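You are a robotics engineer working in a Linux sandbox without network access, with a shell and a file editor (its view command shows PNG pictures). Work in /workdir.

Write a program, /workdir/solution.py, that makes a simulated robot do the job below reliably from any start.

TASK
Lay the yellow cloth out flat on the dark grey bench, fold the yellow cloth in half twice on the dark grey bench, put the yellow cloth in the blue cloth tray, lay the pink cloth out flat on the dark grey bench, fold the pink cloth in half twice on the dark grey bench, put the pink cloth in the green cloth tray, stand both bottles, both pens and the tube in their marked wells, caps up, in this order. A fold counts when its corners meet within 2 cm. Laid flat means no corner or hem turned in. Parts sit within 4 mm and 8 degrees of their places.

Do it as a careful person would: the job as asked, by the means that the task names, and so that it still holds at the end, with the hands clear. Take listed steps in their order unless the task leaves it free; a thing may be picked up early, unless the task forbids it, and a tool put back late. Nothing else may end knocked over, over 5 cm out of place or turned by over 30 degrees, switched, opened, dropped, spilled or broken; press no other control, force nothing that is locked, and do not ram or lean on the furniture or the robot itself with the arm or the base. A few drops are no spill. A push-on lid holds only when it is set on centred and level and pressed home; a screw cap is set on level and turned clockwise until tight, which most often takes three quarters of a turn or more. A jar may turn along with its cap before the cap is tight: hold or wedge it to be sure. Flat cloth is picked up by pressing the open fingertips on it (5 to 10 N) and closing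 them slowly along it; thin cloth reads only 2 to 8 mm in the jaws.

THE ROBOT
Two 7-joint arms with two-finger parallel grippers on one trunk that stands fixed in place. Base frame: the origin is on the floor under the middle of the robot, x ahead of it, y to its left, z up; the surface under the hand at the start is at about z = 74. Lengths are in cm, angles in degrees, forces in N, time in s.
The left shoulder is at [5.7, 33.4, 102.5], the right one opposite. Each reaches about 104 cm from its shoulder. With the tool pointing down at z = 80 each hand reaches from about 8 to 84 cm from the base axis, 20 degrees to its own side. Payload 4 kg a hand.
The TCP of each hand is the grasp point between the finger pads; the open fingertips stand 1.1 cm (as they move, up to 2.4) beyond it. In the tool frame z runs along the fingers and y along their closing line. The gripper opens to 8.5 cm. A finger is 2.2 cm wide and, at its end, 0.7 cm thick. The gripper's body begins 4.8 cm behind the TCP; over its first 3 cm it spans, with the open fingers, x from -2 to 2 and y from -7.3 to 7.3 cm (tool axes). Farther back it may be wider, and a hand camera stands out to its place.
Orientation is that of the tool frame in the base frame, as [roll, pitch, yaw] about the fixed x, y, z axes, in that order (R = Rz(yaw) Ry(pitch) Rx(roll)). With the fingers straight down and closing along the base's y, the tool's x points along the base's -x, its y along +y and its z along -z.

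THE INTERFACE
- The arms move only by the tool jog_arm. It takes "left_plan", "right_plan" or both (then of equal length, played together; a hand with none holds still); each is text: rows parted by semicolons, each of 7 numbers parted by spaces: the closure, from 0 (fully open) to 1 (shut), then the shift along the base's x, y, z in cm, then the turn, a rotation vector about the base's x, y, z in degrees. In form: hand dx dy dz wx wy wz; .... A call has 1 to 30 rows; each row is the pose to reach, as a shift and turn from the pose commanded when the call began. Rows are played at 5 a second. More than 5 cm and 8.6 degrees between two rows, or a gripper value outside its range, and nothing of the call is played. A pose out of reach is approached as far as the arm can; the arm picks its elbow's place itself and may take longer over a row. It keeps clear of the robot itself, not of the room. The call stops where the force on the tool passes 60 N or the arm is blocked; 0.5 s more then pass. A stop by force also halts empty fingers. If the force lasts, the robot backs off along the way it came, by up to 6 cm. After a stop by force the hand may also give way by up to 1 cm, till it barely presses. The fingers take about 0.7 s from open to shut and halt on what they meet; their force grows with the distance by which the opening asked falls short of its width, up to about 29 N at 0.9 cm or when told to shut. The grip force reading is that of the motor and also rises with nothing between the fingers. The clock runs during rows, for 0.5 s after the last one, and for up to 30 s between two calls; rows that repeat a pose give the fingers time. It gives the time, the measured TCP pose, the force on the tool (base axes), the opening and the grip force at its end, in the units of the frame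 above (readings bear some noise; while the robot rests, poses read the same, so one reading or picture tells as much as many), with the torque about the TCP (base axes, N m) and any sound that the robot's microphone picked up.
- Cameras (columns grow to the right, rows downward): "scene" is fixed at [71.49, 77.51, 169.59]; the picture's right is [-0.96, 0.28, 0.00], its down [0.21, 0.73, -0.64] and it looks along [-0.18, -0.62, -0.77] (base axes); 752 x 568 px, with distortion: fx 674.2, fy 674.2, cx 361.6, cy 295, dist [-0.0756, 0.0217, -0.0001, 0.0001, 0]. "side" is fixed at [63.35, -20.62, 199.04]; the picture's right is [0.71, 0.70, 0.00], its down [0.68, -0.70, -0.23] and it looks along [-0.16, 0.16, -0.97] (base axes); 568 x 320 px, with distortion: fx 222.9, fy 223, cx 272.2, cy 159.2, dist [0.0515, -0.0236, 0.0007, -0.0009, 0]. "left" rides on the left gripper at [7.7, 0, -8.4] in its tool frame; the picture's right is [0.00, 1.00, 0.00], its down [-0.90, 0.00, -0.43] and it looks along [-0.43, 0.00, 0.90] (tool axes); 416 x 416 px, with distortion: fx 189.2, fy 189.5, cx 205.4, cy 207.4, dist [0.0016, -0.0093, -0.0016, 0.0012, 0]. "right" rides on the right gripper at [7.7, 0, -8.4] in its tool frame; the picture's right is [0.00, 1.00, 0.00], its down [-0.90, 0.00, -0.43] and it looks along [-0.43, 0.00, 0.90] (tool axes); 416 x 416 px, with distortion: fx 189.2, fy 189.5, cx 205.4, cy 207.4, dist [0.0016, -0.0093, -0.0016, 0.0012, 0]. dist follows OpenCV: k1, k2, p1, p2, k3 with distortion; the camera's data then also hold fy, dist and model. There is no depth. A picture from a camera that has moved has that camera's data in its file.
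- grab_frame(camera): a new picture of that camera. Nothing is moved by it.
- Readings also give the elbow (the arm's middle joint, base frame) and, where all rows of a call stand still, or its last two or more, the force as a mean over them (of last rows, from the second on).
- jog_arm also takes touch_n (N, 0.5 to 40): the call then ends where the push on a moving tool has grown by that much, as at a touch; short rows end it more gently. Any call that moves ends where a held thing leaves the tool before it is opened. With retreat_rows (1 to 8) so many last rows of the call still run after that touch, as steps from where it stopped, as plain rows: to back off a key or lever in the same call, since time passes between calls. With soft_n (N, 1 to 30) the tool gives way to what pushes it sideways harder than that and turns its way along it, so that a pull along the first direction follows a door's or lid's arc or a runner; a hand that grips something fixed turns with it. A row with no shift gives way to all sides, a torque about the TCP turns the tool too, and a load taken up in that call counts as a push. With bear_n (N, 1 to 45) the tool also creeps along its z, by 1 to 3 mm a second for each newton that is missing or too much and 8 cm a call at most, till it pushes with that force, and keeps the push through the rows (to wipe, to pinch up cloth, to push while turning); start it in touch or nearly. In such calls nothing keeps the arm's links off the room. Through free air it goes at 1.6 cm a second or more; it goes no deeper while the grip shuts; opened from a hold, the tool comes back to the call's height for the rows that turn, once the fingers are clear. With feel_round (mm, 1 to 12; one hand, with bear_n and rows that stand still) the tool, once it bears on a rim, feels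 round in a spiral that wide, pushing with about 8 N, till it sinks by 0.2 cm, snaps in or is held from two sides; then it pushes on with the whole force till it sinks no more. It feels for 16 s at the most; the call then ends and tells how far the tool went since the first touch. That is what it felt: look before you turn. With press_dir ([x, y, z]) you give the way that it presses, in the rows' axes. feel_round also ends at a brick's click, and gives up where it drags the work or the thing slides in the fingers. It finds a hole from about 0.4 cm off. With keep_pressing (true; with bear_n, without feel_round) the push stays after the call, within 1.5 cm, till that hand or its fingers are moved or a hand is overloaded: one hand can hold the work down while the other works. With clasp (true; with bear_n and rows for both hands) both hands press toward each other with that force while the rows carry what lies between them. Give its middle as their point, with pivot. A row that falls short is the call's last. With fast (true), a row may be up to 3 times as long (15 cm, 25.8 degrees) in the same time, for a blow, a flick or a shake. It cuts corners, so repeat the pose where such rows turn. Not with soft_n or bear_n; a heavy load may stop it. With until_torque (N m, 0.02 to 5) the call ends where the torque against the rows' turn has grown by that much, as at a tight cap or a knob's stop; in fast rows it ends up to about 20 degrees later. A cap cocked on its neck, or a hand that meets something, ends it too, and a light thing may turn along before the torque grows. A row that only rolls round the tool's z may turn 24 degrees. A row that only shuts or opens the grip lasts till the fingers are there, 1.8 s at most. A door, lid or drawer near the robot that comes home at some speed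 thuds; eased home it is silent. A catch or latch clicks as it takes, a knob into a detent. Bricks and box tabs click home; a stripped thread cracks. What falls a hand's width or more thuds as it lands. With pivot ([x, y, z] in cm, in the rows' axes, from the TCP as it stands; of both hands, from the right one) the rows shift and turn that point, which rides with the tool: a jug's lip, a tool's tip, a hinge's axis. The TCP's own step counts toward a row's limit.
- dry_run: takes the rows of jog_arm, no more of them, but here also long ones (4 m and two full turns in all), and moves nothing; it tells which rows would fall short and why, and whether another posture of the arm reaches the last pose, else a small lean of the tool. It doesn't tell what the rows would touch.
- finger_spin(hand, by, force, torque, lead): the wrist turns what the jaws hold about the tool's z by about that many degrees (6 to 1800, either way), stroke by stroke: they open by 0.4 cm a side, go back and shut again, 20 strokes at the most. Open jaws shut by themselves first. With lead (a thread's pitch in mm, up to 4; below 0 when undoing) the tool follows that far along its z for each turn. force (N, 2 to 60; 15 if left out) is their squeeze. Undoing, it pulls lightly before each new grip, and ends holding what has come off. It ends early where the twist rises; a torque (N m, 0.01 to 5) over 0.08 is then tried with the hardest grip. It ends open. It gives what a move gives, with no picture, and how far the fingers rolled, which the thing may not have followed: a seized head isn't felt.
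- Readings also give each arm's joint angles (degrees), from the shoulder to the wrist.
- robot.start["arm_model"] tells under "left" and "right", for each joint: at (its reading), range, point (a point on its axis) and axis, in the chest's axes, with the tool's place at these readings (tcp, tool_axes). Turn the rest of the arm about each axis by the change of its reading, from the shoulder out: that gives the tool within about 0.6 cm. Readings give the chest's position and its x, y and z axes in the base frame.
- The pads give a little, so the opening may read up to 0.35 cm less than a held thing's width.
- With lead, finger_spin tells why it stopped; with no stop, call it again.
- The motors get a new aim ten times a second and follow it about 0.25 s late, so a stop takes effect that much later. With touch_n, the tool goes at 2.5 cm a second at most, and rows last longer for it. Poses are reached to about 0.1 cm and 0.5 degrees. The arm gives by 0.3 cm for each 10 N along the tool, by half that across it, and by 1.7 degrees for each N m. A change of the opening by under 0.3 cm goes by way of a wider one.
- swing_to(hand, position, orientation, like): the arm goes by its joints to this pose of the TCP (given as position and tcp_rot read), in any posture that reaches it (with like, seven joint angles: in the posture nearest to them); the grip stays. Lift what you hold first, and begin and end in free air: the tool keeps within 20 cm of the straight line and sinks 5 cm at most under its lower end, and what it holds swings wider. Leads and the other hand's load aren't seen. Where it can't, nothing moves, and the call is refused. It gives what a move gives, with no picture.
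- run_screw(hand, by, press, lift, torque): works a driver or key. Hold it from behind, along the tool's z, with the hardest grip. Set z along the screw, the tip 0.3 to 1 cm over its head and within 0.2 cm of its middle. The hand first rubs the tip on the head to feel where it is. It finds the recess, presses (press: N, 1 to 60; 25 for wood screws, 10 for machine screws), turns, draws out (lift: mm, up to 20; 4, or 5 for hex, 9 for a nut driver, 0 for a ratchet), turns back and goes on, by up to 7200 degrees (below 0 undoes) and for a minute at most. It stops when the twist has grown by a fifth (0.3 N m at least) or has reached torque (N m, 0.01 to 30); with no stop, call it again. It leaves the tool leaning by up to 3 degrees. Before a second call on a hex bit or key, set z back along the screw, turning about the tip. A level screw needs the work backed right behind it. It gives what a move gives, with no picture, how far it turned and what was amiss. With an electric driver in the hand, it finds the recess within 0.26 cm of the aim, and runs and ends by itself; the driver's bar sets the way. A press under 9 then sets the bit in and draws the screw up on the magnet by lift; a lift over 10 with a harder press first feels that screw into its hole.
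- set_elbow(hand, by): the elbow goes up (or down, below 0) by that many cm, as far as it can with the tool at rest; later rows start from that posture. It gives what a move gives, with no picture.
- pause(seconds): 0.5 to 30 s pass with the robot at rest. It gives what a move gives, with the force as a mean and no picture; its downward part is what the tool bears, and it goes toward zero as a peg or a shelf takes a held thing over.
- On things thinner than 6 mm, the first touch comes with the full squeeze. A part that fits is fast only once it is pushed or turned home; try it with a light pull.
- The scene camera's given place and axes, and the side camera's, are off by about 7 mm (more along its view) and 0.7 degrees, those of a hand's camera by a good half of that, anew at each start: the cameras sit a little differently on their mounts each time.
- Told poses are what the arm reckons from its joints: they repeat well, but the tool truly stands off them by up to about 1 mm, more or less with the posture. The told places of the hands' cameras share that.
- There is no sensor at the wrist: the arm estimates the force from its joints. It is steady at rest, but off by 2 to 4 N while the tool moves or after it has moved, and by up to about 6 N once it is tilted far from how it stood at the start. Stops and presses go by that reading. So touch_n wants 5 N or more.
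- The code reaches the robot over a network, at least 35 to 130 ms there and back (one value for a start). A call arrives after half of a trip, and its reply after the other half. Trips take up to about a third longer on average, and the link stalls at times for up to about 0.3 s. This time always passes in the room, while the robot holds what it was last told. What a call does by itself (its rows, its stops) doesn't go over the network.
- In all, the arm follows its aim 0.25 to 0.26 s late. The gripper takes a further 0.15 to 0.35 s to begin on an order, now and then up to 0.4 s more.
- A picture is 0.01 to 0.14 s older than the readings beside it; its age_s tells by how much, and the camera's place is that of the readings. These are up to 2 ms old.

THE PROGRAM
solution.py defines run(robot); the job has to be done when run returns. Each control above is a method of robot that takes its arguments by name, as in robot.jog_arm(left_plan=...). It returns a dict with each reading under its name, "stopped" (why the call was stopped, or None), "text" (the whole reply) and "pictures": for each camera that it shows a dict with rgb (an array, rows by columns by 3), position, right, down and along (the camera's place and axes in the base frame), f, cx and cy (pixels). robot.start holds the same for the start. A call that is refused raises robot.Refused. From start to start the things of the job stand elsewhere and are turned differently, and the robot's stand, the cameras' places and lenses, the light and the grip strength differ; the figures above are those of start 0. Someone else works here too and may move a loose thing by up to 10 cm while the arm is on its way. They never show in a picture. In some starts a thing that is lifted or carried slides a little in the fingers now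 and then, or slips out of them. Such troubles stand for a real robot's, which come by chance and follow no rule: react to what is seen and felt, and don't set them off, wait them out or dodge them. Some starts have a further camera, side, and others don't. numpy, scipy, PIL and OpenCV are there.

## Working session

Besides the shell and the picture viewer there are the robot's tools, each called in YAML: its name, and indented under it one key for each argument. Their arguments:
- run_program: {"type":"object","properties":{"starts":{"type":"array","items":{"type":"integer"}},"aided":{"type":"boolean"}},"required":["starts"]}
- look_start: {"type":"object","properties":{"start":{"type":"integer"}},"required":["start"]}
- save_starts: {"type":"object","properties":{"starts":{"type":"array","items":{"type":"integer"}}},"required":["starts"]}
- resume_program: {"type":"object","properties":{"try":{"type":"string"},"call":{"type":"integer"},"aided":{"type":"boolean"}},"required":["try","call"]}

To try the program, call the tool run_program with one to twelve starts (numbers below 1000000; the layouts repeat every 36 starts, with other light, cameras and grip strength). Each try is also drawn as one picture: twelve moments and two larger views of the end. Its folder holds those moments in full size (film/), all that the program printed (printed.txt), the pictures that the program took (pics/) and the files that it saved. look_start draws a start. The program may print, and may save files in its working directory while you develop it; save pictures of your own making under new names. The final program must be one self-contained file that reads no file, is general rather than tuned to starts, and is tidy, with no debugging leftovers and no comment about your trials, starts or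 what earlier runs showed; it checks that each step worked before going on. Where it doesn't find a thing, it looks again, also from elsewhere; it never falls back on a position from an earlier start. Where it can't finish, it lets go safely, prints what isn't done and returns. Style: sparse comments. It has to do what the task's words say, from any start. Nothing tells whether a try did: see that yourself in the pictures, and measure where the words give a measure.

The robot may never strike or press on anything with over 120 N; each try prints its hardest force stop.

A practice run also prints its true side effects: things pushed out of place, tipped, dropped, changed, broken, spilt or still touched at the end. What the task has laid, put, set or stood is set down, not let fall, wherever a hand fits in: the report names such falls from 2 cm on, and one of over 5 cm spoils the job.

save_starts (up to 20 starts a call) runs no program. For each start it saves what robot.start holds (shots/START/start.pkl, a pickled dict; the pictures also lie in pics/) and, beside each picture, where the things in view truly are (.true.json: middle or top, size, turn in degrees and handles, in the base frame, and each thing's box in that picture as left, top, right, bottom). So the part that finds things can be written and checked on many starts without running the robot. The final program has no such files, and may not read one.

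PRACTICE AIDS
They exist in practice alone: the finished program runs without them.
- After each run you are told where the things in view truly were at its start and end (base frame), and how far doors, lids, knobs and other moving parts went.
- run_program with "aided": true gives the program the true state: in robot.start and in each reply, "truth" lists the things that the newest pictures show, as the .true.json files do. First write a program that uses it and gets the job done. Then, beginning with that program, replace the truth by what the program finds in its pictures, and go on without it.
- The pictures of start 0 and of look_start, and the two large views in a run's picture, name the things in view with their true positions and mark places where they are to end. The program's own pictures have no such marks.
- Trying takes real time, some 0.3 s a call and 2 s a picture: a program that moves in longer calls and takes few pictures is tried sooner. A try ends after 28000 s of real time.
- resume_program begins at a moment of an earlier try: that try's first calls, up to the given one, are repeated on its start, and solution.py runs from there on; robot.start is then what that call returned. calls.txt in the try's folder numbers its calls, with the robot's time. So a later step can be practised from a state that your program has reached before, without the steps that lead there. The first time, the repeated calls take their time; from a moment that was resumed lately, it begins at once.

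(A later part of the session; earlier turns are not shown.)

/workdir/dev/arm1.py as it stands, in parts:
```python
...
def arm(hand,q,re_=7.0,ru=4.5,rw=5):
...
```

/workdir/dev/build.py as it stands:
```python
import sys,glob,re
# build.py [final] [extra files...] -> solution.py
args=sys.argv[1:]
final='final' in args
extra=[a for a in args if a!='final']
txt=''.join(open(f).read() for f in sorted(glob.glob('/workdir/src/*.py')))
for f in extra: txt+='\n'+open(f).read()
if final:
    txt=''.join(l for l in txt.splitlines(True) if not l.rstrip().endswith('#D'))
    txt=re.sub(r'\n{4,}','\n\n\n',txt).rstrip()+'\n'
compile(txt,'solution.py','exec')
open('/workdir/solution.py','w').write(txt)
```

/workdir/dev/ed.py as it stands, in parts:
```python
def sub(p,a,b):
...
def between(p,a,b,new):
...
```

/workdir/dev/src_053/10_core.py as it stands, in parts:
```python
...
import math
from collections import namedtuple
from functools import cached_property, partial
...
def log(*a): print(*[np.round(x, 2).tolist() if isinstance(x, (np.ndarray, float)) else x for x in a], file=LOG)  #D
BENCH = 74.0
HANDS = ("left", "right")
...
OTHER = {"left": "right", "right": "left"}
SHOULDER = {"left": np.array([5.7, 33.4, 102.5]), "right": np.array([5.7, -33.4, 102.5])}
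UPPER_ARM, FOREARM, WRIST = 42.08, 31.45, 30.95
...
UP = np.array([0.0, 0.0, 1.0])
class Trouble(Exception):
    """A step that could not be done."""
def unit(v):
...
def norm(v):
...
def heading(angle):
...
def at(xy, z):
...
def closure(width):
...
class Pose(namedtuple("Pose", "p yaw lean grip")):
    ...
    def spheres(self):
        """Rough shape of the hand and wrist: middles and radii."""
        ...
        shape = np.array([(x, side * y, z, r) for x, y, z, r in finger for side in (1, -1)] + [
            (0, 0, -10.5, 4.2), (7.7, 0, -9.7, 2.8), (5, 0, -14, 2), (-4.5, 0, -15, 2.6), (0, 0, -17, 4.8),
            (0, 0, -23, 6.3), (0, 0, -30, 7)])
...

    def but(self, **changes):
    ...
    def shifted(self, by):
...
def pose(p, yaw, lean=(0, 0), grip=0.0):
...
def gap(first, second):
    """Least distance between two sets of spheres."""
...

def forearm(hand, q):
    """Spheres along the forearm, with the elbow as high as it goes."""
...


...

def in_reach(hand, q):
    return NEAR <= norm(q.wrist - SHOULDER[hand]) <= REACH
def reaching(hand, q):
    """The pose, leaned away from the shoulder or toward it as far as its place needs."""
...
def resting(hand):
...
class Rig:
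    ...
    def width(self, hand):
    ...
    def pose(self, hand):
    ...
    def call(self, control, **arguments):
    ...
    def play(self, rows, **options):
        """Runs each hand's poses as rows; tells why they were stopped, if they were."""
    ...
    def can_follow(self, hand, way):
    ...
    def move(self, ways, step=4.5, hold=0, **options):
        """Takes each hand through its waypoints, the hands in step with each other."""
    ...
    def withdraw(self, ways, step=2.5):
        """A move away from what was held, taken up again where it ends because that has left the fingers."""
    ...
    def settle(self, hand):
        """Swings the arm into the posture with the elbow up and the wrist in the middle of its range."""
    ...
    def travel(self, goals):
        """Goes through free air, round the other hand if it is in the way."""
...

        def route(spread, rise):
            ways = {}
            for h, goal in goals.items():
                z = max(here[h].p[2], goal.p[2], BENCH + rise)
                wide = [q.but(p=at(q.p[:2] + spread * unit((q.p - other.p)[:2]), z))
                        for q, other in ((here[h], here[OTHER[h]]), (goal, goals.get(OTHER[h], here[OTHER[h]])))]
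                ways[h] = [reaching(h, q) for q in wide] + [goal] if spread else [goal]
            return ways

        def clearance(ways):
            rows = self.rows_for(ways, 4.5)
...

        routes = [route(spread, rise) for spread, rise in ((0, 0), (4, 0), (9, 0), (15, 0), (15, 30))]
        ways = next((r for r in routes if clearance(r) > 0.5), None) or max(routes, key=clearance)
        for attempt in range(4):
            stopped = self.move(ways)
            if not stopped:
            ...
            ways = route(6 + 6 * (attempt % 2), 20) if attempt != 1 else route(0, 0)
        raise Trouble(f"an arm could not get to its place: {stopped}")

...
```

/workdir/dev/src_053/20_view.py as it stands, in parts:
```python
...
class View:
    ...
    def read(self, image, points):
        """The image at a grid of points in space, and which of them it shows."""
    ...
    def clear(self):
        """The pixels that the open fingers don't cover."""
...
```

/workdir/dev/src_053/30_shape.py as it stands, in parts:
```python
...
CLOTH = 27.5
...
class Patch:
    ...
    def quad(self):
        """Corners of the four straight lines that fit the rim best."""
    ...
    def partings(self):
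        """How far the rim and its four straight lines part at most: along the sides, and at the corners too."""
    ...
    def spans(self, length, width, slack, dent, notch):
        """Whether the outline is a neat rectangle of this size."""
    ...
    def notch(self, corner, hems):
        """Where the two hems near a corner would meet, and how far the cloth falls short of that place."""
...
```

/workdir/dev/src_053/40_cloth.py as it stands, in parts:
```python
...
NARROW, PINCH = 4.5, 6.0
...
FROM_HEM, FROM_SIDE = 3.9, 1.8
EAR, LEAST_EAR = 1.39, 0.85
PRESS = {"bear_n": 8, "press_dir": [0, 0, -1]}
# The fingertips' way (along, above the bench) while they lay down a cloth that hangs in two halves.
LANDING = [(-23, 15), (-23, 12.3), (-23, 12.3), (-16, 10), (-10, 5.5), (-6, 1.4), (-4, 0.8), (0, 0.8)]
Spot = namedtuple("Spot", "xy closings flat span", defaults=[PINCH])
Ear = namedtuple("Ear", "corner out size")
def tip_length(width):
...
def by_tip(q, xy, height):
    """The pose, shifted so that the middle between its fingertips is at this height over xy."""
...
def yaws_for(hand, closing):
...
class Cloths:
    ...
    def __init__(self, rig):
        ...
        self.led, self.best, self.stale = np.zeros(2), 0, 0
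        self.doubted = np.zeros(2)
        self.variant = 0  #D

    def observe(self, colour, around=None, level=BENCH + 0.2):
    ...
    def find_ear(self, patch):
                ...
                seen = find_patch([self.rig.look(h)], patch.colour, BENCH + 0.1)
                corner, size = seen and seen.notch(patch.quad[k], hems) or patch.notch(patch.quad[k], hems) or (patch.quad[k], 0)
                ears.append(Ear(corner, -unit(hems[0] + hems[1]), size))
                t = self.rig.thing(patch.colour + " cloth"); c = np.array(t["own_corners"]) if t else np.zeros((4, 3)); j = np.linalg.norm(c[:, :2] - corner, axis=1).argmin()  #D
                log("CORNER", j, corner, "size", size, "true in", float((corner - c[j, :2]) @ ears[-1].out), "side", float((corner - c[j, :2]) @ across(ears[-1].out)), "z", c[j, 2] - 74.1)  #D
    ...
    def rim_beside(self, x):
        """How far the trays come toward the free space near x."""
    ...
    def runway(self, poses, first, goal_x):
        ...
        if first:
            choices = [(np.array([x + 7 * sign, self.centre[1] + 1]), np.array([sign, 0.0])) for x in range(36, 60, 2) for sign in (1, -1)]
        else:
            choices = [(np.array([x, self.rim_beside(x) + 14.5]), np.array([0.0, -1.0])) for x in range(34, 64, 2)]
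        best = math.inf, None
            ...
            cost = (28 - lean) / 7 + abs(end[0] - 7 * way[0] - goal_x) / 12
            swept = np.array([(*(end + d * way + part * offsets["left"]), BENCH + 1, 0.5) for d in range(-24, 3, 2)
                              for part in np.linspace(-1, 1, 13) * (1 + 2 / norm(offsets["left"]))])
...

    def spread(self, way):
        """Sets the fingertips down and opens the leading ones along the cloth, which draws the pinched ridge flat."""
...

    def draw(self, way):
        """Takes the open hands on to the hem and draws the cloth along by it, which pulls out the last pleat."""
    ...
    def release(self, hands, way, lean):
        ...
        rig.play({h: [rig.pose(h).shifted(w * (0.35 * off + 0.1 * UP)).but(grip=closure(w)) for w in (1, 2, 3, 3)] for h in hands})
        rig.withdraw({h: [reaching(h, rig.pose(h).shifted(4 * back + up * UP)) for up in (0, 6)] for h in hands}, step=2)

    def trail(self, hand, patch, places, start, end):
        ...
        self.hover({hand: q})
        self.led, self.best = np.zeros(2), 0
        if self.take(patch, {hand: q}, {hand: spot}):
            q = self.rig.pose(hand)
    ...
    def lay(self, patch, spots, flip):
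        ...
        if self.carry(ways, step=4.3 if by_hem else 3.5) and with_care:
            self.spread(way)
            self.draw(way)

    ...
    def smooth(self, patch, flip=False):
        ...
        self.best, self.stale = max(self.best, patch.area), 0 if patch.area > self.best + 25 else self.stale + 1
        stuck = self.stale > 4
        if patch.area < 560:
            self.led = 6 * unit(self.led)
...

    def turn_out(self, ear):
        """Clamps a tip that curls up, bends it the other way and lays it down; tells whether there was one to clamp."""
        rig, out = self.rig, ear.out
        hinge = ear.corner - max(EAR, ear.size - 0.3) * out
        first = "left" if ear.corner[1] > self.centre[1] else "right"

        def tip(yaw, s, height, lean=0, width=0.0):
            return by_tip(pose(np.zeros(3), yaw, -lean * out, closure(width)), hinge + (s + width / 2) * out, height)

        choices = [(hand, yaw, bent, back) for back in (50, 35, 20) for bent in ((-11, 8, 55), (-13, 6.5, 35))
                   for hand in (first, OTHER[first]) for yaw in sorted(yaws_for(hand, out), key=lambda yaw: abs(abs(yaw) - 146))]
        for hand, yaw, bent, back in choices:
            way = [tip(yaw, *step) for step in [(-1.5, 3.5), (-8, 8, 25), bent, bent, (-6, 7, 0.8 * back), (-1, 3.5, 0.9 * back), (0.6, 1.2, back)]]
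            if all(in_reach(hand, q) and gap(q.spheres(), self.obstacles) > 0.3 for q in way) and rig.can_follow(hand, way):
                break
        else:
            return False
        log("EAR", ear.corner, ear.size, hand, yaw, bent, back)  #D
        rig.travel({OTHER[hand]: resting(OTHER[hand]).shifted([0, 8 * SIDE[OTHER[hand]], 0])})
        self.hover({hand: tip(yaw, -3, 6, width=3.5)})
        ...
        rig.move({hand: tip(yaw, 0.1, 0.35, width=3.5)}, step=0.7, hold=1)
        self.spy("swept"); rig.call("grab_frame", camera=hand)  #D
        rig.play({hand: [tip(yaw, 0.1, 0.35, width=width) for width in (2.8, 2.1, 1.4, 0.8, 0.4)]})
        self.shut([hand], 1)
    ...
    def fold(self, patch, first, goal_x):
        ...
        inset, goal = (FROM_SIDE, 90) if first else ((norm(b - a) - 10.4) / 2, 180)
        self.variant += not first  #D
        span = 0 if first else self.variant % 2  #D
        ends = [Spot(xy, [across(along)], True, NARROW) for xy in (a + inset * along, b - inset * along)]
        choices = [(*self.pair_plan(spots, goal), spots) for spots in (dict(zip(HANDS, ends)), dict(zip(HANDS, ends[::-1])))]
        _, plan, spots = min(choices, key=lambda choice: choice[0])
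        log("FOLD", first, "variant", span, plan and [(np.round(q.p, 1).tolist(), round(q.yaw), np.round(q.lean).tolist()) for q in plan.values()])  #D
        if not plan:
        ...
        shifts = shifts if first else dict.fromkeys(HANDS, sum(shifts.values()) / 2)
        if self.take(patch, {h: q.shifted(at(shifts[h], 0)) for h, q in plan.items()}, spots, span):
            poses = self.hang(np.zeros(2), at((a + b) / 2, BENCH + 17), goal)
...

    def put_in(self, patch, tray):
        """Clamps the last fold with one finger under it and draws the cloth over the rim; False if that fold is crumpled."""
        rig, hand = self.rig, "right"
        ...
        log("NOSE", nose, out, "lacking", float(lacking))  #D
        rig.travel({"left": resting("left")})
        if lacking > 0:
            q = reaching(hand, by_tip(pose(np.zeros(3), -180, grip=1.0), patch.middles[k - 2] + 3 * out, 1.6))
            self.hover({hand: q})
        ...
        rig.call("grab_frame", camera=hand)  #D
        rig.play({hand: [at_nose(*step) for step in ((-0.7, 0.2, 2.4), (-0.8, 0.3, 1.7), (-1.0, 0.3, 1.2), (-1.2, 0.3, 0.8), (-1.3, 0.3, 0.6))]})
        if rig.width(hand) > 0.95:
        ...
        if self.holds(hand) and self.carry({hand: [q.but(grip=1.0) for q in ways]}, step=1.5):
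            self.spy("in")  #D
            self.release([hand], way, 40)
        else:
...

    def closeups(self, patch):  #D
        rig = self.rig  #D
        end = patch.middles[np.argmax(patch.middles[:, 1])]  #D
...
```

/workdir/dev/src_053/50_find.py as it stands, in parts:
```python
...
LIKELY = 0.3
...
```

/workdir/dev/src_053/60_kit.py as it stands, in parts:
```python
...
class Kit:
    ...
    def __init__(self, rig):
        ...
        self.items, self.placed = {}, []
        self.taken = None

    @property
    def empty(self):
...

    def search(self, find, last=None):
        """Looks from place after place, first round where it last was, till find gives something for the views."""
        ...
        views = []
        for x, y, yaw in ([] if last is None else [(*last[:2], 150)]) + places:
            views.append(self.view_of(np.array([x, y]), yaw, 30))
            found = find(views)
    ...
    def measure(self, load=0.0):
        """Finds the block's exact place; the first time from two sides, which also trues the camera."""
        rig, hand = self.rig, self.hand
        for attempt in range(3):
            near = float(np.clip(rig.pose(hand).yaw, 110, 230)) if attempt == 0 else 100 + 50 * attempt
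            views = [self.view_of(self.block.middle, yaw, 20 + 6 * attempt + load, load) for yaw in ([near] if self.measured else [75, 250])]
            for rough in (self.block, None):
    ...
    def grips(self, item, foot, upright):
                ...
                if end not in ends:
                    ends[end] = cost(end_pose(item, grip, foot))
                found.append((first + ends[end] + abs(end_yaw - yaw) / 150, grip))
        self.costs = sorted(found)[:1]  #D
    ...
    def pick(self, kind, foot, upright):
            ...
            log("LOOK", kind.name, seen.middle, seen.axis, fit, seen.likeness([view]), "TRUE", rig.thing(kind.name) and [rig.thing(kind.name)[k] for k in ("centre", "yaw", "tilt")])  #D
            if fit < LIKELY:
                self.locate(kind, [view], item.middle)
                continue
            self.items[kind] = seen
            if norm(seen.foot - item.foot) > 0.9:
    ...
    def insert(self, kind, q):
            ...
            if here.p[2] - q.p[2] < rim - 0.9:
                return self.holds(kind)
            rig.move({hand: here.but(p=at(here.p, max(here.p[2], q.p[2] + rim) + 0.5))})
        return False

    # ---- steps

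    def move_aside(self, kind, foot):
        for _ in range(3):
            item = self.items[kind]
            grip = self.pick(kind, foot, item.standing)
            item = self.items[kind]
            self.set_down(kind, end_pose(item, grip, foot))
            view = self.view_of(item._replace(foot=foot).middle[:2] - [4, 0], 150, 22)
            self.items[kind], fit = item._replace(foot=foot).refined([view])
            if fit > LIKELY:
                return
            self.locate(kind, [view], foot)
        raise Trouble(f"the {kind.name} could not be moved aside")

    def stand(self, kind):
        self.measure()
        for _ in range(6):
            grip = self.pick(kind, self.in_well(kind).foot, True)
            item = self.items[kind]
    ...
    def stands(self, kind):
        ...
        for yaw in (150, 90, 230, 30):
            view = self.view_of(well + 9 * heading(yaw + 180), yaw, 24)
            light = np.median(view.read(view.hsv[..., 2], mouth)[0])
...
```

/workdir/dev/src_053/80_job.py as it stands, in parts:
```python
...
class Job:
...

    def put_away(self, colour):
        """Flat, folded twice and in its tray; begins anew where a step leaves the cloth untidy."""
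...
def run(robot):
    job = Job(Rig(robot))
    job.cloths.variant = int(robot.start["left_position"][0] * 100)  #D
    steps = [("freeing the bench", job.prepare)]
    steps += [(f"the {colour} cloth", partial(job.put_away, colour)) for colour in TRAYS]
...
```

```bash
cd /workdir && cat > /tmp/e54.py <<'E'
exec(open('/workdir/dev/ed.py').read())
C,K,J,T='src/10_core.py','src/40_cloth.py','src/80_job.py','src/60_kit.py'
# ---- core
sub(C,"            (0, 0, -10.5, 4.2), (7.7,","            (0, 0, -6.8, 2.2), (0, 0, -10.5, 4.2), (7.7,")
between(C,"def forearm(hand, q):","def in_reach",'''def arm(hand, q):
    """Spheres along the arm, with the elbow as high as it goes."""
    line = q.wrist - SHOULDER[hand]
    along = unit(line)
    part = min((UPPER_ARM ** 2 - FOREARM ** 2 + line @ line) / (2 * norm(line)), UPPER_ARM)
    elbow = SHOULDER[hand] + part * along + math.sqrt(UPPER_ARM ** 2 - part ** 2) * unit(UP - along[2] * along)
    middles = np.concatenate([np.linspace(SHOULDER[hand], elbow, 11), np.linspace(elbow, q.wrist, 11)[1:]])
    return np.column_stack([middles, np.interp(range(21), [7, 10, 13], [4.5, 7, 4.5])])


def clearances(poses):
    """The room between the two hands, and between the two arms."""
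    return gap(*(poses[h].spheres() for h in HANDS)), gap(*(arm(h, poses[h]) for h in HANDS))


''')
between(C,"        def route(spread, rise):","        def clearance(ways):",'''        def route(spread, rise):
            ways = {}
            for h, goal in goals.items():
                top = max(here[h].p[2], goal.p[2], BENCH + rise) if rise else BENCH + 17
                wide = [q.but(p=at(q.p[:2] + spread * unit((q.p - other.p)[:2]), max(q.p[2], top)))
                        for q, other in ((here[h], here[OTHER[h]]), (goal, goals.get(OTHER[h], here[OTHER[h]])))]
                ways[h] = [reaching(h, q) for q in wide] + [goal] if spread else [goal]
            return ways

''')
sub(C,"((0, 0), (4, 0), (9, 0), (15, 0), (15, 30))]","((0, 0), (4, 0), (9, 0), (4, 17), (9, 17), (15, 17), (15, 30))]")
between(C,"        for attempt in range(4):\n            stopped = self.move(ways)","        raise Trouble(f\"an arm",'''        for retry in ((7, 0), None, (12, 20), None):
            stopped = self.move(ways)
            if not stopped:
                return
            for h in () if retry else HANDS:
                self.settle(h)
            here = {h: self.pose(h) for h in HANDS}
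            ways = route(*retry or (5, 0))
''')
# ---- cloth
sub(K,"LANDING = [(-23, 15), (-23, 12.3), (-23, 12.3), (-16, 10), (-10, 5.5), (-6, 1.4), (-4, 0.8), (0, 0.8)]",
      "LANDING = [(-25, 15), (-25, 13.1), (-13.5, 10.6), (-8.5, 6), (-4.5, 1.4), (-3, 0.8), (0, 0.8)]")
sub(K,"# The fingertips' way (along, above the bench) while they lay down a cloth that hangs in two halves.",
      "# The fingertips' way (along, above the bench) as they lay down two hanging halves, whose hems must brush the bench first.")
sub(K,"EAR, LEAST_EAR = 1.39, 0.85\n","EAR, LEAST_EAR = 1.39, 0.85\nBOTH_LAYERS = 0.28\n")
sub(K,"        self.variant = 0  #D\n","")
sub(K,"self.doubted = np.zeros(2)\n","self.doubted, self.folds = np.zeros(2), 0\n")
sub(K,"""                corner, size = seen and seen.notch(patch.quad[k], hems) or patch.notch(patch.quad[k], hems) or (patch.quad[k], 0)
                ears.append(Ear(corner, -unit(hems[0] + hems[1]), size))
""","""                notches = [*filter(None, (p.notch(patch.quad[k], hems) for p in (seen, patch) if p)), (patch.quad[k], 0)]
                corner, size = notches[0][0], max(size for _, size in notches)
                ears.append(Ear(corner, -unit(hems[0] + hems[1]), size))
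""")
sub(K,"np.array([x + 7 * sign, self.centre[1] + 1])","np.array([x + 8 * sign, self.centre[1] + 1])")
sub(K,"self.rim_beside(x) + 14.5]","self.rim_beside(x) + 13]")
sub(K,"for d in range(-24, 3, 2)","for d in range(-26, 3, 2)")
between(K,"    def spread(self, way):","    def draw(",'''    def spread(self, way, span):
        """Sets the fingertips down and opens them along the cloth, which draws the pinched ridge flat."""
        def opened(q, width):
            return q.but(p=q.p + at(width / 2 * way, tip_length(width) - tip_length(0) - 0.25), grip=closure(width))

        self.press(HANDS)
        widths = [*np.linspace(0, span, 9)[1:], span, span]
        self.rig.play({h: [opened(self.rig.pose(h), width) for width in widths] for h in HANDS})

''')
sub(K,"self.spread(way)\n","self.spread(way, PINCH)\n")
sub(K,"""        rig.withdraw({h: [reaching(h, rig.pose(h).shifted(4 * back + up * UP)) for up in (0, 6)] for h in hands}, step=2)
""","""        clear = {h: rig.pose(h).shifted(4 * back) for h in hands}
        rig.withdraw({h: [reaching(h, q), reaching(h, q.but(p=q.p + 5 * UP, lean=q.lean + lean * way))] for h, q in clear.items()}, step=2)
""")
sub(K,"        self.led, self.best = np.zeros(2), 0\n        if self.take(patch, {hand: q}","        self.led, self.best, self.folds = np.zeros(2), 0, 0\n        if self.take(patch, {hand: q}")
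between(K,"    def turn_out(self, ear):","        rig.travel({OTHER[hand]: resting(OTHER[hand]).shifted",'''    def turn_out(self, ear):
        """Clamps a tip that curls up, bends it the other way and lays it down; False if no tip stood up to be clamped."""
        rig, out = self.rig, ear.out
        hinge = ear.corner - max(EAR, ear.size - 0.3) * out
        first = "left" if ear.corner[1] > self.centre[1] else "right"

        def tip(yaw, s, height, lean=0, width=0.0):
            return by_tip(pose(np.zeros(3), yaw, -lean * out, closure(width)), hinge + (s + width / 2) * out, height)

        choices = [(hand, yaw, bent, back) for back in (50, 35, 20) for bent in ((-11, 8, 55), (-13, 6.5, 35))
                   for hand in (first, OTHER[first]) for yaw in sorted(yaws_for(hand, out), key=lambda yaw: abs(abs(yaw) - 146))]
        for hand, yaw, bent, back in choices:
            way = [tip(yaw, *step) for step in [(-1.5, 3.5), (-8, 8, 25), bent, bent, (-6, 7, 0.8 * back), (-1, 3.5, 0.9 * back), (0.6, 1.2, back)]]
            if all(in_reach(hand, q) and gap(q.spheres(), self.obstacles) > 0.3 for q in way) and rig.can_follow(hand, way):
                break
        else:
            return False
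        log("EAR", ear.corner, ear.size, hand, yaw, bent, back)  #D
''')
sub(K,'''        self.spy("swept"); rig.call("grab_frame", camera=hand)  #D\n''','')
sub(K,"""        self.variant += not first  #D
        span = 0 if first else self.variant % 2  #D
""","")
sub(K,'log("FOLD", first, "variant", span, plan','log("FOLD", first, "variant", 1, plan')
between(K,"        if self.take(patch, {h: q.shifted(at(shifts[h], 0))","    def put_in(",'''        gripped = self.take(patch, {h: q.shifted(at(shifts[h], 0)) for h, q in plan.items()}, spots, doubled=not first)
        self.led = np.zeros(2)
        if not gripped or not (first or min(map(rig.width, HANDS)) > BOTH_LAYERS):
            log("UNDO", rig.width("left"), rig.width("right"))  #D
            self.spread(np.zeros(2), NARROW)
            return self.rise(HANDS)
        self.folds = 1 if first else 2
        poses = self.hang(np.zeros(2), at((a + b) / 2, BENCH + 17), goal)
        if poses:
            ways, way, lean = self.runway(poses, first, goal_x)
            steady = self.carry({h: ways[h][:1] for h in HANDS}, step=2.5, hold=3)
            self.spy("hanging")  #D
            if steady and self.carry(ways, step=2.5):
                return self.release(HANDS, way, lean)
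        self.let_go(HANDS)

''')
sub(K,'''False if that fold is crumpled."""''','''False if it must be laid out anew."""''')
sub(K,'''        rig.travel({"left": resting("left")})
        if lacking > 0:
''','''        if lacking > 11:
            return False
        rig.travel({"left": resting("left")})
        if lacking > 0:
''')
sub(K,'''        rig.call("grab_frame", camera=hand)  #D
        rig.play({hand: [at_nose''','''        rig.play({hand: [at_nose''')
sub(K,'''            self.spy("in")  #D\n''','')
s=open(K).read(); s=s[:s.index("\n    def closeups(self")]; open(K,'w').write(s.rstrip()+'\n')
sub(K,"        stuck = self.stale > 4\n","        self.folds, stuck = 0, self.stale > 4\n")
# ---- job
between(J,"    def put_away(self, colour):","    def stand(self, kind):",'''    def flatten_or_fold(self, patch, tries):
        """The next move for a cloth that is not folded: a corner is turned out, it is laid anew or, if flat, folded."""
        cloths = self.cloths
        ease = 0.05 * np.clip(tries["nearly flat"] - 2, 0, 6)
        flat, nearly = (patch.spans(CLOTH, CLOTH, 1.0 + more, 0.7 + more, 3.3) for more in (ease, 0.5))
        tries["nearly flat"] += nearly
        ear = (flat or nearly and patch.partings[1] > 0.95) and cloths.find_ear(patch)
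        if ear:
            tries["corners"] += 1
            if tries["corners"] % 3 == 0:
                cloths.smooth(patch, flip=ear.size > 1.1)
            elif not cloths.turn_out(ear):
                cloths.smooth(patch, flip=True)
        elif flat:
            tries["corners"] = tries["second folds"] = 0
            cloths.fold(patch, True, 46)
        else:
            cloths.smooth(patch)

    def put_away(self, colour):
        """Flat, folded twice and in its tray; begins anew where a step leaves the cloth untidy."""
        cloths, around, tries = self.cloths, self.heaps[colour].middle, Counter()
        cloths.led, cloths.best, cloths.folds = np.zeros(2), 0, 0
        for _ in range(ROUNDS):
            patch, around = self.see(colour, around, BENCH + (0.2, 0.4, 0.8)[cloths.folds]), None
            try:
                if not cloths.folds:
                    self.flatten_or_fold(patch, tries)
                elif cloths.folds == 2 and patch.spans(HALF, HALF, 1.0, 0.6, 1.1):
                    if self.stow(patch):
                        return self.to_fold.remove(colour)
                    around = patch.middle
                elif cloths.folds == 1 and tries["second folds"] < 3 and patch.spans(CLOTH, HALF, 1.2, 0.9, 2.0):
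                    tries["second folds"] += 1
                    cloths.fold(patch, False, self.trays[TRAYS[colour]][:, 0].mean())
                else:
                    tries["nearly flat"] = 0
                    cloths.fetch(patch)
            except Trouble as trouble:
                print(f"Trying again: {trouble}.")
                cloths.free_hands()
        raise Trouble(f"the {colour} cloth would not lie flat and fold neatly into its tray")

''')
sub(J,'''    job.cloths.variant = int(robot.start["left_position"][0] * 100)  #D\n''','')
sub(C,"from collections import namedtuple","from collections import Counter, namedtuple")
# ---- kit
sub(T,"""        self.taken = None

    @property""","""        self.taken, self.blocked = None, []

    @property""")
sub(T,"""    def search(self, find, last=None):""","""    def view_across(self, xy, yaw, height):
        \"\"\"A picture that shows the side of a thing that stands there.\"\"\"
        return self.view_of(xy - 9 * heading(yaw), yaw, height)

    def search(self, find, last=None):""")
sub(T,"""        for x, y, yaw in ([] if last is None else [(*last[:2], 150)]) + places:
""","""        for x, y, yaw in ([] if last is None else [(*last[:2] - 7 * heading(150), 150)]) + places:
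""")
sub(T,"""                    ends[end] = cost(end_pose(item, grip, foot))
""","""                    q = end_pose(item, grip, foot)
                    ends[end] = cost(q) + 10 * sum(norm(q.axes - other.axes) < 0.6 for other in self.blocked)
""")
sub(T,"""        rig, hand = self.rig, self.hand
        for _ in range(6):
            item = self.items[kind]
            grip = self.plan""","""        rig, hand, confirmed = self.rig, self.hand, False
        for _ in range(7):
            item = self.items[kind]
            grip = self.plan""")
sub(T,"""            if fit < LIKELY:
                self.locate(kind, [view], item.middle)
                continue
""","""            if fit < (0.05 if confirmed else LIKELY):
                self.locate(kind, last=item.middle)
                confirmed = norm(self.items[kind].foot - item.foot) < 1.5
                continue
""")
sub(T,"""                return self.holds(kind)
            rig.move({hand: here.but(p=at(here.p, max(here.p[2], q.p[2] + rim) + 0.5))})
        return False
""","""                return self.holds(kind)
            rig.move({hand: here.but(p=at(here.p, max(here.p[2], q.p[2] + rim) + 0.5))})
            if here.p[2] - q.p[2] > rim + 1.6:
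                self.blocked.append(q)
                break
        return False
""")
between(T,"    def move_aside(self, kind, foot):","    def stand(self, kind):",'''    def move_aside(self, kind, foot):
        for _ in range(3):
            upright = self.items[kind].standing
            grip = self.pick(kind, foot, upright)
            item = self.items[kind]
            self.set_down(kind, end_pose(item, grip, foot))
            there = item._replace(foot=foot).middle
            self.locate(kind, [self.view_across(there[:2], 150, 24)], there)
            if norm((self.items[kind].middle - there)[:2]) < 3:
                return
        raise Trouble(f"the {kind.name} could not be moved aside")

''')
sub(T,"        self.measure()\n        for _ in range(6):","        self.measure()\n        self.blocked = []\n        for _ in range(6):")
sub(T,"view = self.view_of(well + 9 * heading(yaw + 180), yaw, 24)","view = self.view_across(well, yaw, 24)")
E
cat dev/ed.py; python3 /tmp/e54.py && python3 dev/build.py && grep -n "load" src/60_kit.py | head -30; cat dev/mock.py | head -80
```

```text
def sub(p,a,b):
    p='/workdir/src/'+p if '/' not in p else p
    s=open(p).read(); assert s.count(a)==1,(p,s.count(a),a); open(p,'w').write(s.replace(a,b))
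def between(p,a,b,new):
    p='/workdir/src/'+p if '/' not in p else p
    s=open(p).read(); i=s.index(a); j=s.index(b,i) if b else len(s); open(p,'w').write(s[:i]+new+s[j:])
52:    def raised(self, q, load=0.0):
53:        """The pose, high enough for the hand and a load that hangs so far below it to pass over the kit."""
55:        under = max(load, (q.p[2] - q.spheres()[:, 2] + q.spheres()[:, 3]).max())
58:    def way_to(self, q, load=0.0):
60:        ends = [self.raised(here, load), self.raised(q, load)]
63:    def go(self, q, load=0.0):
64:        way = self.way_to(q, load)
65:        if self.rig.move({self.hand: way}) and not (load and self.rig.width(self.hand) < 0.5):
71:    def view_of(self, xy, yaw, height, load=0.0):
73:        q = pose(at(xy + 7.7 * heading(yaw), BENCH + height), yaw, grip=self.rig.grip[self.hand] if load else 0)
74:        self.go(reaching(self.hand, q), load)
105:    def measure(self, load=0.0):
110:            views = [self.view_of(self.block.middle, yaw, 20 + 6 * attempt + load, load) for yaw in ([near] if self.measured else [75, 250])]
211:        self.go(q.but(grip=1.0).shifted([0, 0, 3.5]), load=9)
221:        self.go(q.shifted([0, 0, rim + 3.5]), load=9)
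"""Crude offline robot, only to catch exceptions and slow planning.  python3 dev/mock.py LAYOUT"""
import sys,json,pickle,os,time,numpy as np,cv2
from scipy.spatial.transform import Rotation as R
os.chdir('/workdir/v')
S={}
exec(compile(open('/workdir/solution.py').read(),'/workdir/solution.py','exec'),S)
COL={'white':(235,235,235),'blue':(40,90,200),'red':(200,45,35),'orange':(230,160,30),'black':(20,20,20),'green':(40,160,80),'yellow':(235,200,50),'pink':(235,140,155)}
class Refused(Exception): pass
class Mock:
    Refused=Refused
    def __init__(s,n):
        s.T=json.load(open(f'/workdir/shots/{n}/all.json')); st=pickle.load(open(f'/workdir/shots/{n}/start.pkl','rb'))
        s.cam=st['pictures']['left']; s.clock=0
        s.P={h:np.array(st[h+'_position'],float) for h in ('left','right')}
        s.R={h:R.from_euler('xyz',st[h+'_tcp_rot'],degrees=True).as_matrix() for h in s.P}
        s.W={h:8.5 for h in s.P}; s.held={h:None for h in s.P}
        s.items={}
        for k in S['KIT']:
            t=s.T[k.name]; ax=np.array([0,0,1.]) if t['tilt']<45 else np.append(S['heading'](t['yaw']-90),0)
            s.items[k.name]=[k,np.array(t['centre'])-ax*k.cap.high/2,ax]
        s.cloth={c:np.array(s.T[c+' cloth']['corners'])[:,:2] for c in ('yellow','pink')}
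        for c in s.cloth: s.cloth[c]=s.cloth[c].mean(0)+np.array([[-10,-6],[10,-5],[7,7],[-8,6]])
        s.stage={'yellow':0,'pink':0}
        rng=np.random.default_rng(0); s.dots=np.c_[rng.uniform(25,100,500),rng.uniform(-55,55,500),np.full(500,74.)]
        s.start=s.reply(); s.start['pictures']={h:s.pic(h) for h in s.P}
    def reply(s,**k):
        r={'stopped':None,'text':'','clock':s.clock,'pictures':{},'truth':[v for v in s.T.values()],**k}
        for h in s.P:
            r.update({h+'_position':s.P[h].tolist(),h+'_tcp_rot':R.from_matrix(s.R[h]).as_euler('xyz',degrees=True).tolist(),h+'_force':[0,0,0],h+'_moment':[0,0,0],h+'_gripper_width':s.W[h],h+'_grip_force':25 if s.held[h] else 0,h+'_joint angles':[0]*6+[146-S['SIDE'][h]*S['pose_from'](h,s.P[h],s.R[h],0).yaw],h+'_elbow':[0,0,0]})
        return r
    def pic(s,h):
        A=s.R[h]; p=dict(s.cam); p.update(position=s.P[h]+A@[7.7,0,-8.4],right=A@[0,1,0],down=A@[-.9026,0,-.4306],along=A@[-.4306,0,.9026],rgb=None)
        v=S['View'](p,h,np.zeros(6)); im=np.full((832,832,3),80,np.uint8)
        def poly(pts,c):
            pts=np.array(pts,float).reshape(-1,3)
            if ((pts-v.place)@v.axes[:,2]).min()<2: return
            uv=v.project(pts)*2+.5
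            if np.abs(uv).max()<6000: cv2.fillConvexPoly(im,cv2.convexHull(np.round(uv*8).astype(np.int32)),c,cv2.LINE_8,3)
        ring=np.array([S['heading'](a) for a in range(0,360,15)])
        for d in s.dots: poly(d+np.c_[ring[::4]*.4,np.zeros(6)],(110,110,110))
        for c in ('blue','green'):
            t=s.T[c+' cloth tray']; poly([[t['centre'][0]+a,t['centre'][1]+b,76.5] for a in(-9.75,9.75) for b in(-9.75,9.75)],COL[c])
        for c,q in s.cloth.items(): poly(np.c_[q,np.full(len(q),74.2)],COL[c])
        t=s.T['kit block']; B=S['Block'](*t['centre'][:2],t['yaw'])
        poly([[*B.place([a,b]),77] for a in(-8.5,8.5) for b in(-5.5,5.5)],COL['white'])
        for k in S['KIT']:
            poly(np.c_[B.place(k.well)+ring*(k.body.radius+.12),np.full(24,77)],(90,90,90))
            poly([[*B.place(np.add(k.well,[a,b-k.body.radius-.8])),77] for a in(-2,2) for b in(-.45,.45)],COL[k.body.colour])
        for k,f,ax in sorted(s.items.values(),key=lambda i:-np.linalg.norm(i[1]-v.place)):
            u=S['unit'](np.cross(ax,[1,.1,.1])); rr=ring@[u,np.cross(ax,u)]
            for part in (k.body,k.cap):
                poly([f+ax*z+rr*part.radius for z in(max(part.low,2.5*(ax[2]>.9 and f[2]>74.3)),part.high)],(95,95,95) if part.colour=='white' else COL[part.colour])
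                if ax[2]>.5: poly(f+ax*part.high+rr*part.radius,COL[part.colour])
        p['rgb']=cv2.resize(im,(416,416),interpolation=cv2.INTER_AREA); return p
    def grab_frame(s,camera): s.clock+=.1; return s.reply(pictures={camera:s.pic(camera)} if camera in s.P else {})
    def swing_to(s,hand,position,orientation,like=None):
        s.P[hand]=np.array(position,float); s.R[hand]=R.from_euler('xyz',orientation,degrees=True).as_matrix(); print('swing',hand); return s.reply()
    def dry_run(s,**k): return s.reply()
    def pause(s,seconds): s.clock+=seconds; return s.reply()
    def jog_arm(s,**k):
        plans={h:np.array([r.split() for r in k[h+'_plan'].split(';')],float) for h in s.P if h+'_plan' in k}
        assert len({len(p) for p in plans.values()})==1,'unequal'
        s.clock+=.2*len(next(iter(plans.values())))+.5
        for h,rows in plans.items():
            assert len(rows)<=30 and np.isfinite(rows).all() and rows[:,0].min()>=0 and rows[:,0].max()<=1
            p0,R0=s.P[h].copy(),s.R[h].copy()
            for r in rows:
                p,A=p0+r[1:4],R.from_rotvec(r[4:],degrees=True).as_matrix()@R0
                if 'bear_n' in k: p[2]=74+S['tip_length'](8.5*(1-r[0])) if not isinstance(s.held[h],tuple) else p[2]
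                else: assert np.linalg.norm(p-s.P[h])<=(15 if k.get('fast') else 5.001),('step',np.linalg.norm(p-s.P[h]))
                assert np.degrees(R.from_matrix(A@s.R[h].T).magnitude())<=8.6,'turn'
                if np.linalg.norm(p-30.95*A[:,2]-S['SHOULDER'][h])>72.5: print('OUT OF REACH',h,p)
                s.P[h],s.R[h]=p,A; w=8.5*(1-r[0]); H=s.held[h]
                if isinstance(H,tuple):
                    it=s.items[H[0]]; it[1],it[2]=p+A@H[1],A@H[2]
                    if w>2*it[0].body.radius+.3:
                        s.held[h]=None; print('  released',H[0],it[1].round(2),it[2].round(2))
                    else: w=2*it[0].body.radius
                elif H:
                    if w>1.5:
```

```bash
cd /workdir && ls && ls src dev && wc -l src/* solution.py && python3 dev/build.py && time python3 dev/mock.py 4 2>&1 | tail -60
```

```text
dev
pics
runs
shots
solution.py
src
src_038
src_039
start0
v
dev:
arm1.py
base.py
build.py
cfg.py
col.py
cu.py
cur.py
curl.py
cz.py
e1.py
e10.py
e11.py
e12.py
e13.py
e14.py
e15.py
e16.py
e17.py
e2.py
e3.py
e4.py
e5.py
e6.py
e7.py
e8.py
e9.py
ear2.py
ears.py
ed.py
f2.py
f3.py
foldpics.py
fp2.py
kits.py
last.py
lay.py
layouts.py
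laypics.py
laystat.py
lib.py
mock.py
mont.py
o.sh
orth.py
ov.py
r2.py
reach.py
rounds.py
seq.py
spyf.py
src_050
src_053
st.py
stat.py
sv.py
sv2.py
t1.py
t10.py
t11.py
t12.py
t13.py
t14.py
t15.py
t16.py
t17.py
t18.py
t19.py
t2.py
t20.py
t21.py
t3.py
t4.py
t5.py
t6.py
t7.py
t8.py
t9.py
trays.py
vw.py
x1.py
x2.py
x3.py
x4.py
x5.py
x5t.py
x6.py
x7.py
x8.py
x9.py
xb.py

src:
10_core.py
20_view.py
30_shape.py
40_cloth.py
50_find.py
60_kit.py
80_job.py
   301 src/10_core.py
   169 src/20_view.py
   144 src/30_shape.py
   612 src/40_cloth.py
   194 src/50_find.py
   284 src/60_kit.py
   207 src/80_job.py
  1911 solution.py
  3822 total
  cloth pink stage 0 [82.5 -5.1]
  cloth pink stage 0 [82.5 -5.1]
  cloth yellow stage 1 [49.8 -1.3]
  cloth yellow stage 2 [50.8 -2.1]
  cloth yellow stage 3 [48.  -2.1]
  cloth yellow stage 4 [48.  -1.1]
  cloth yellow stage 5 [48. -2.]
Stopped: the yellow cloth would not lie flat and fold neatly into its tray. Not done: the yellow cloth, the pink cloth, the alcohol bottle, the cleaner bottle, the flux pen, the oil pen, the swab tube.
done clock 574 real 36
real	0m36.348s
user	0m32.196s
sys	0m5.142s
```

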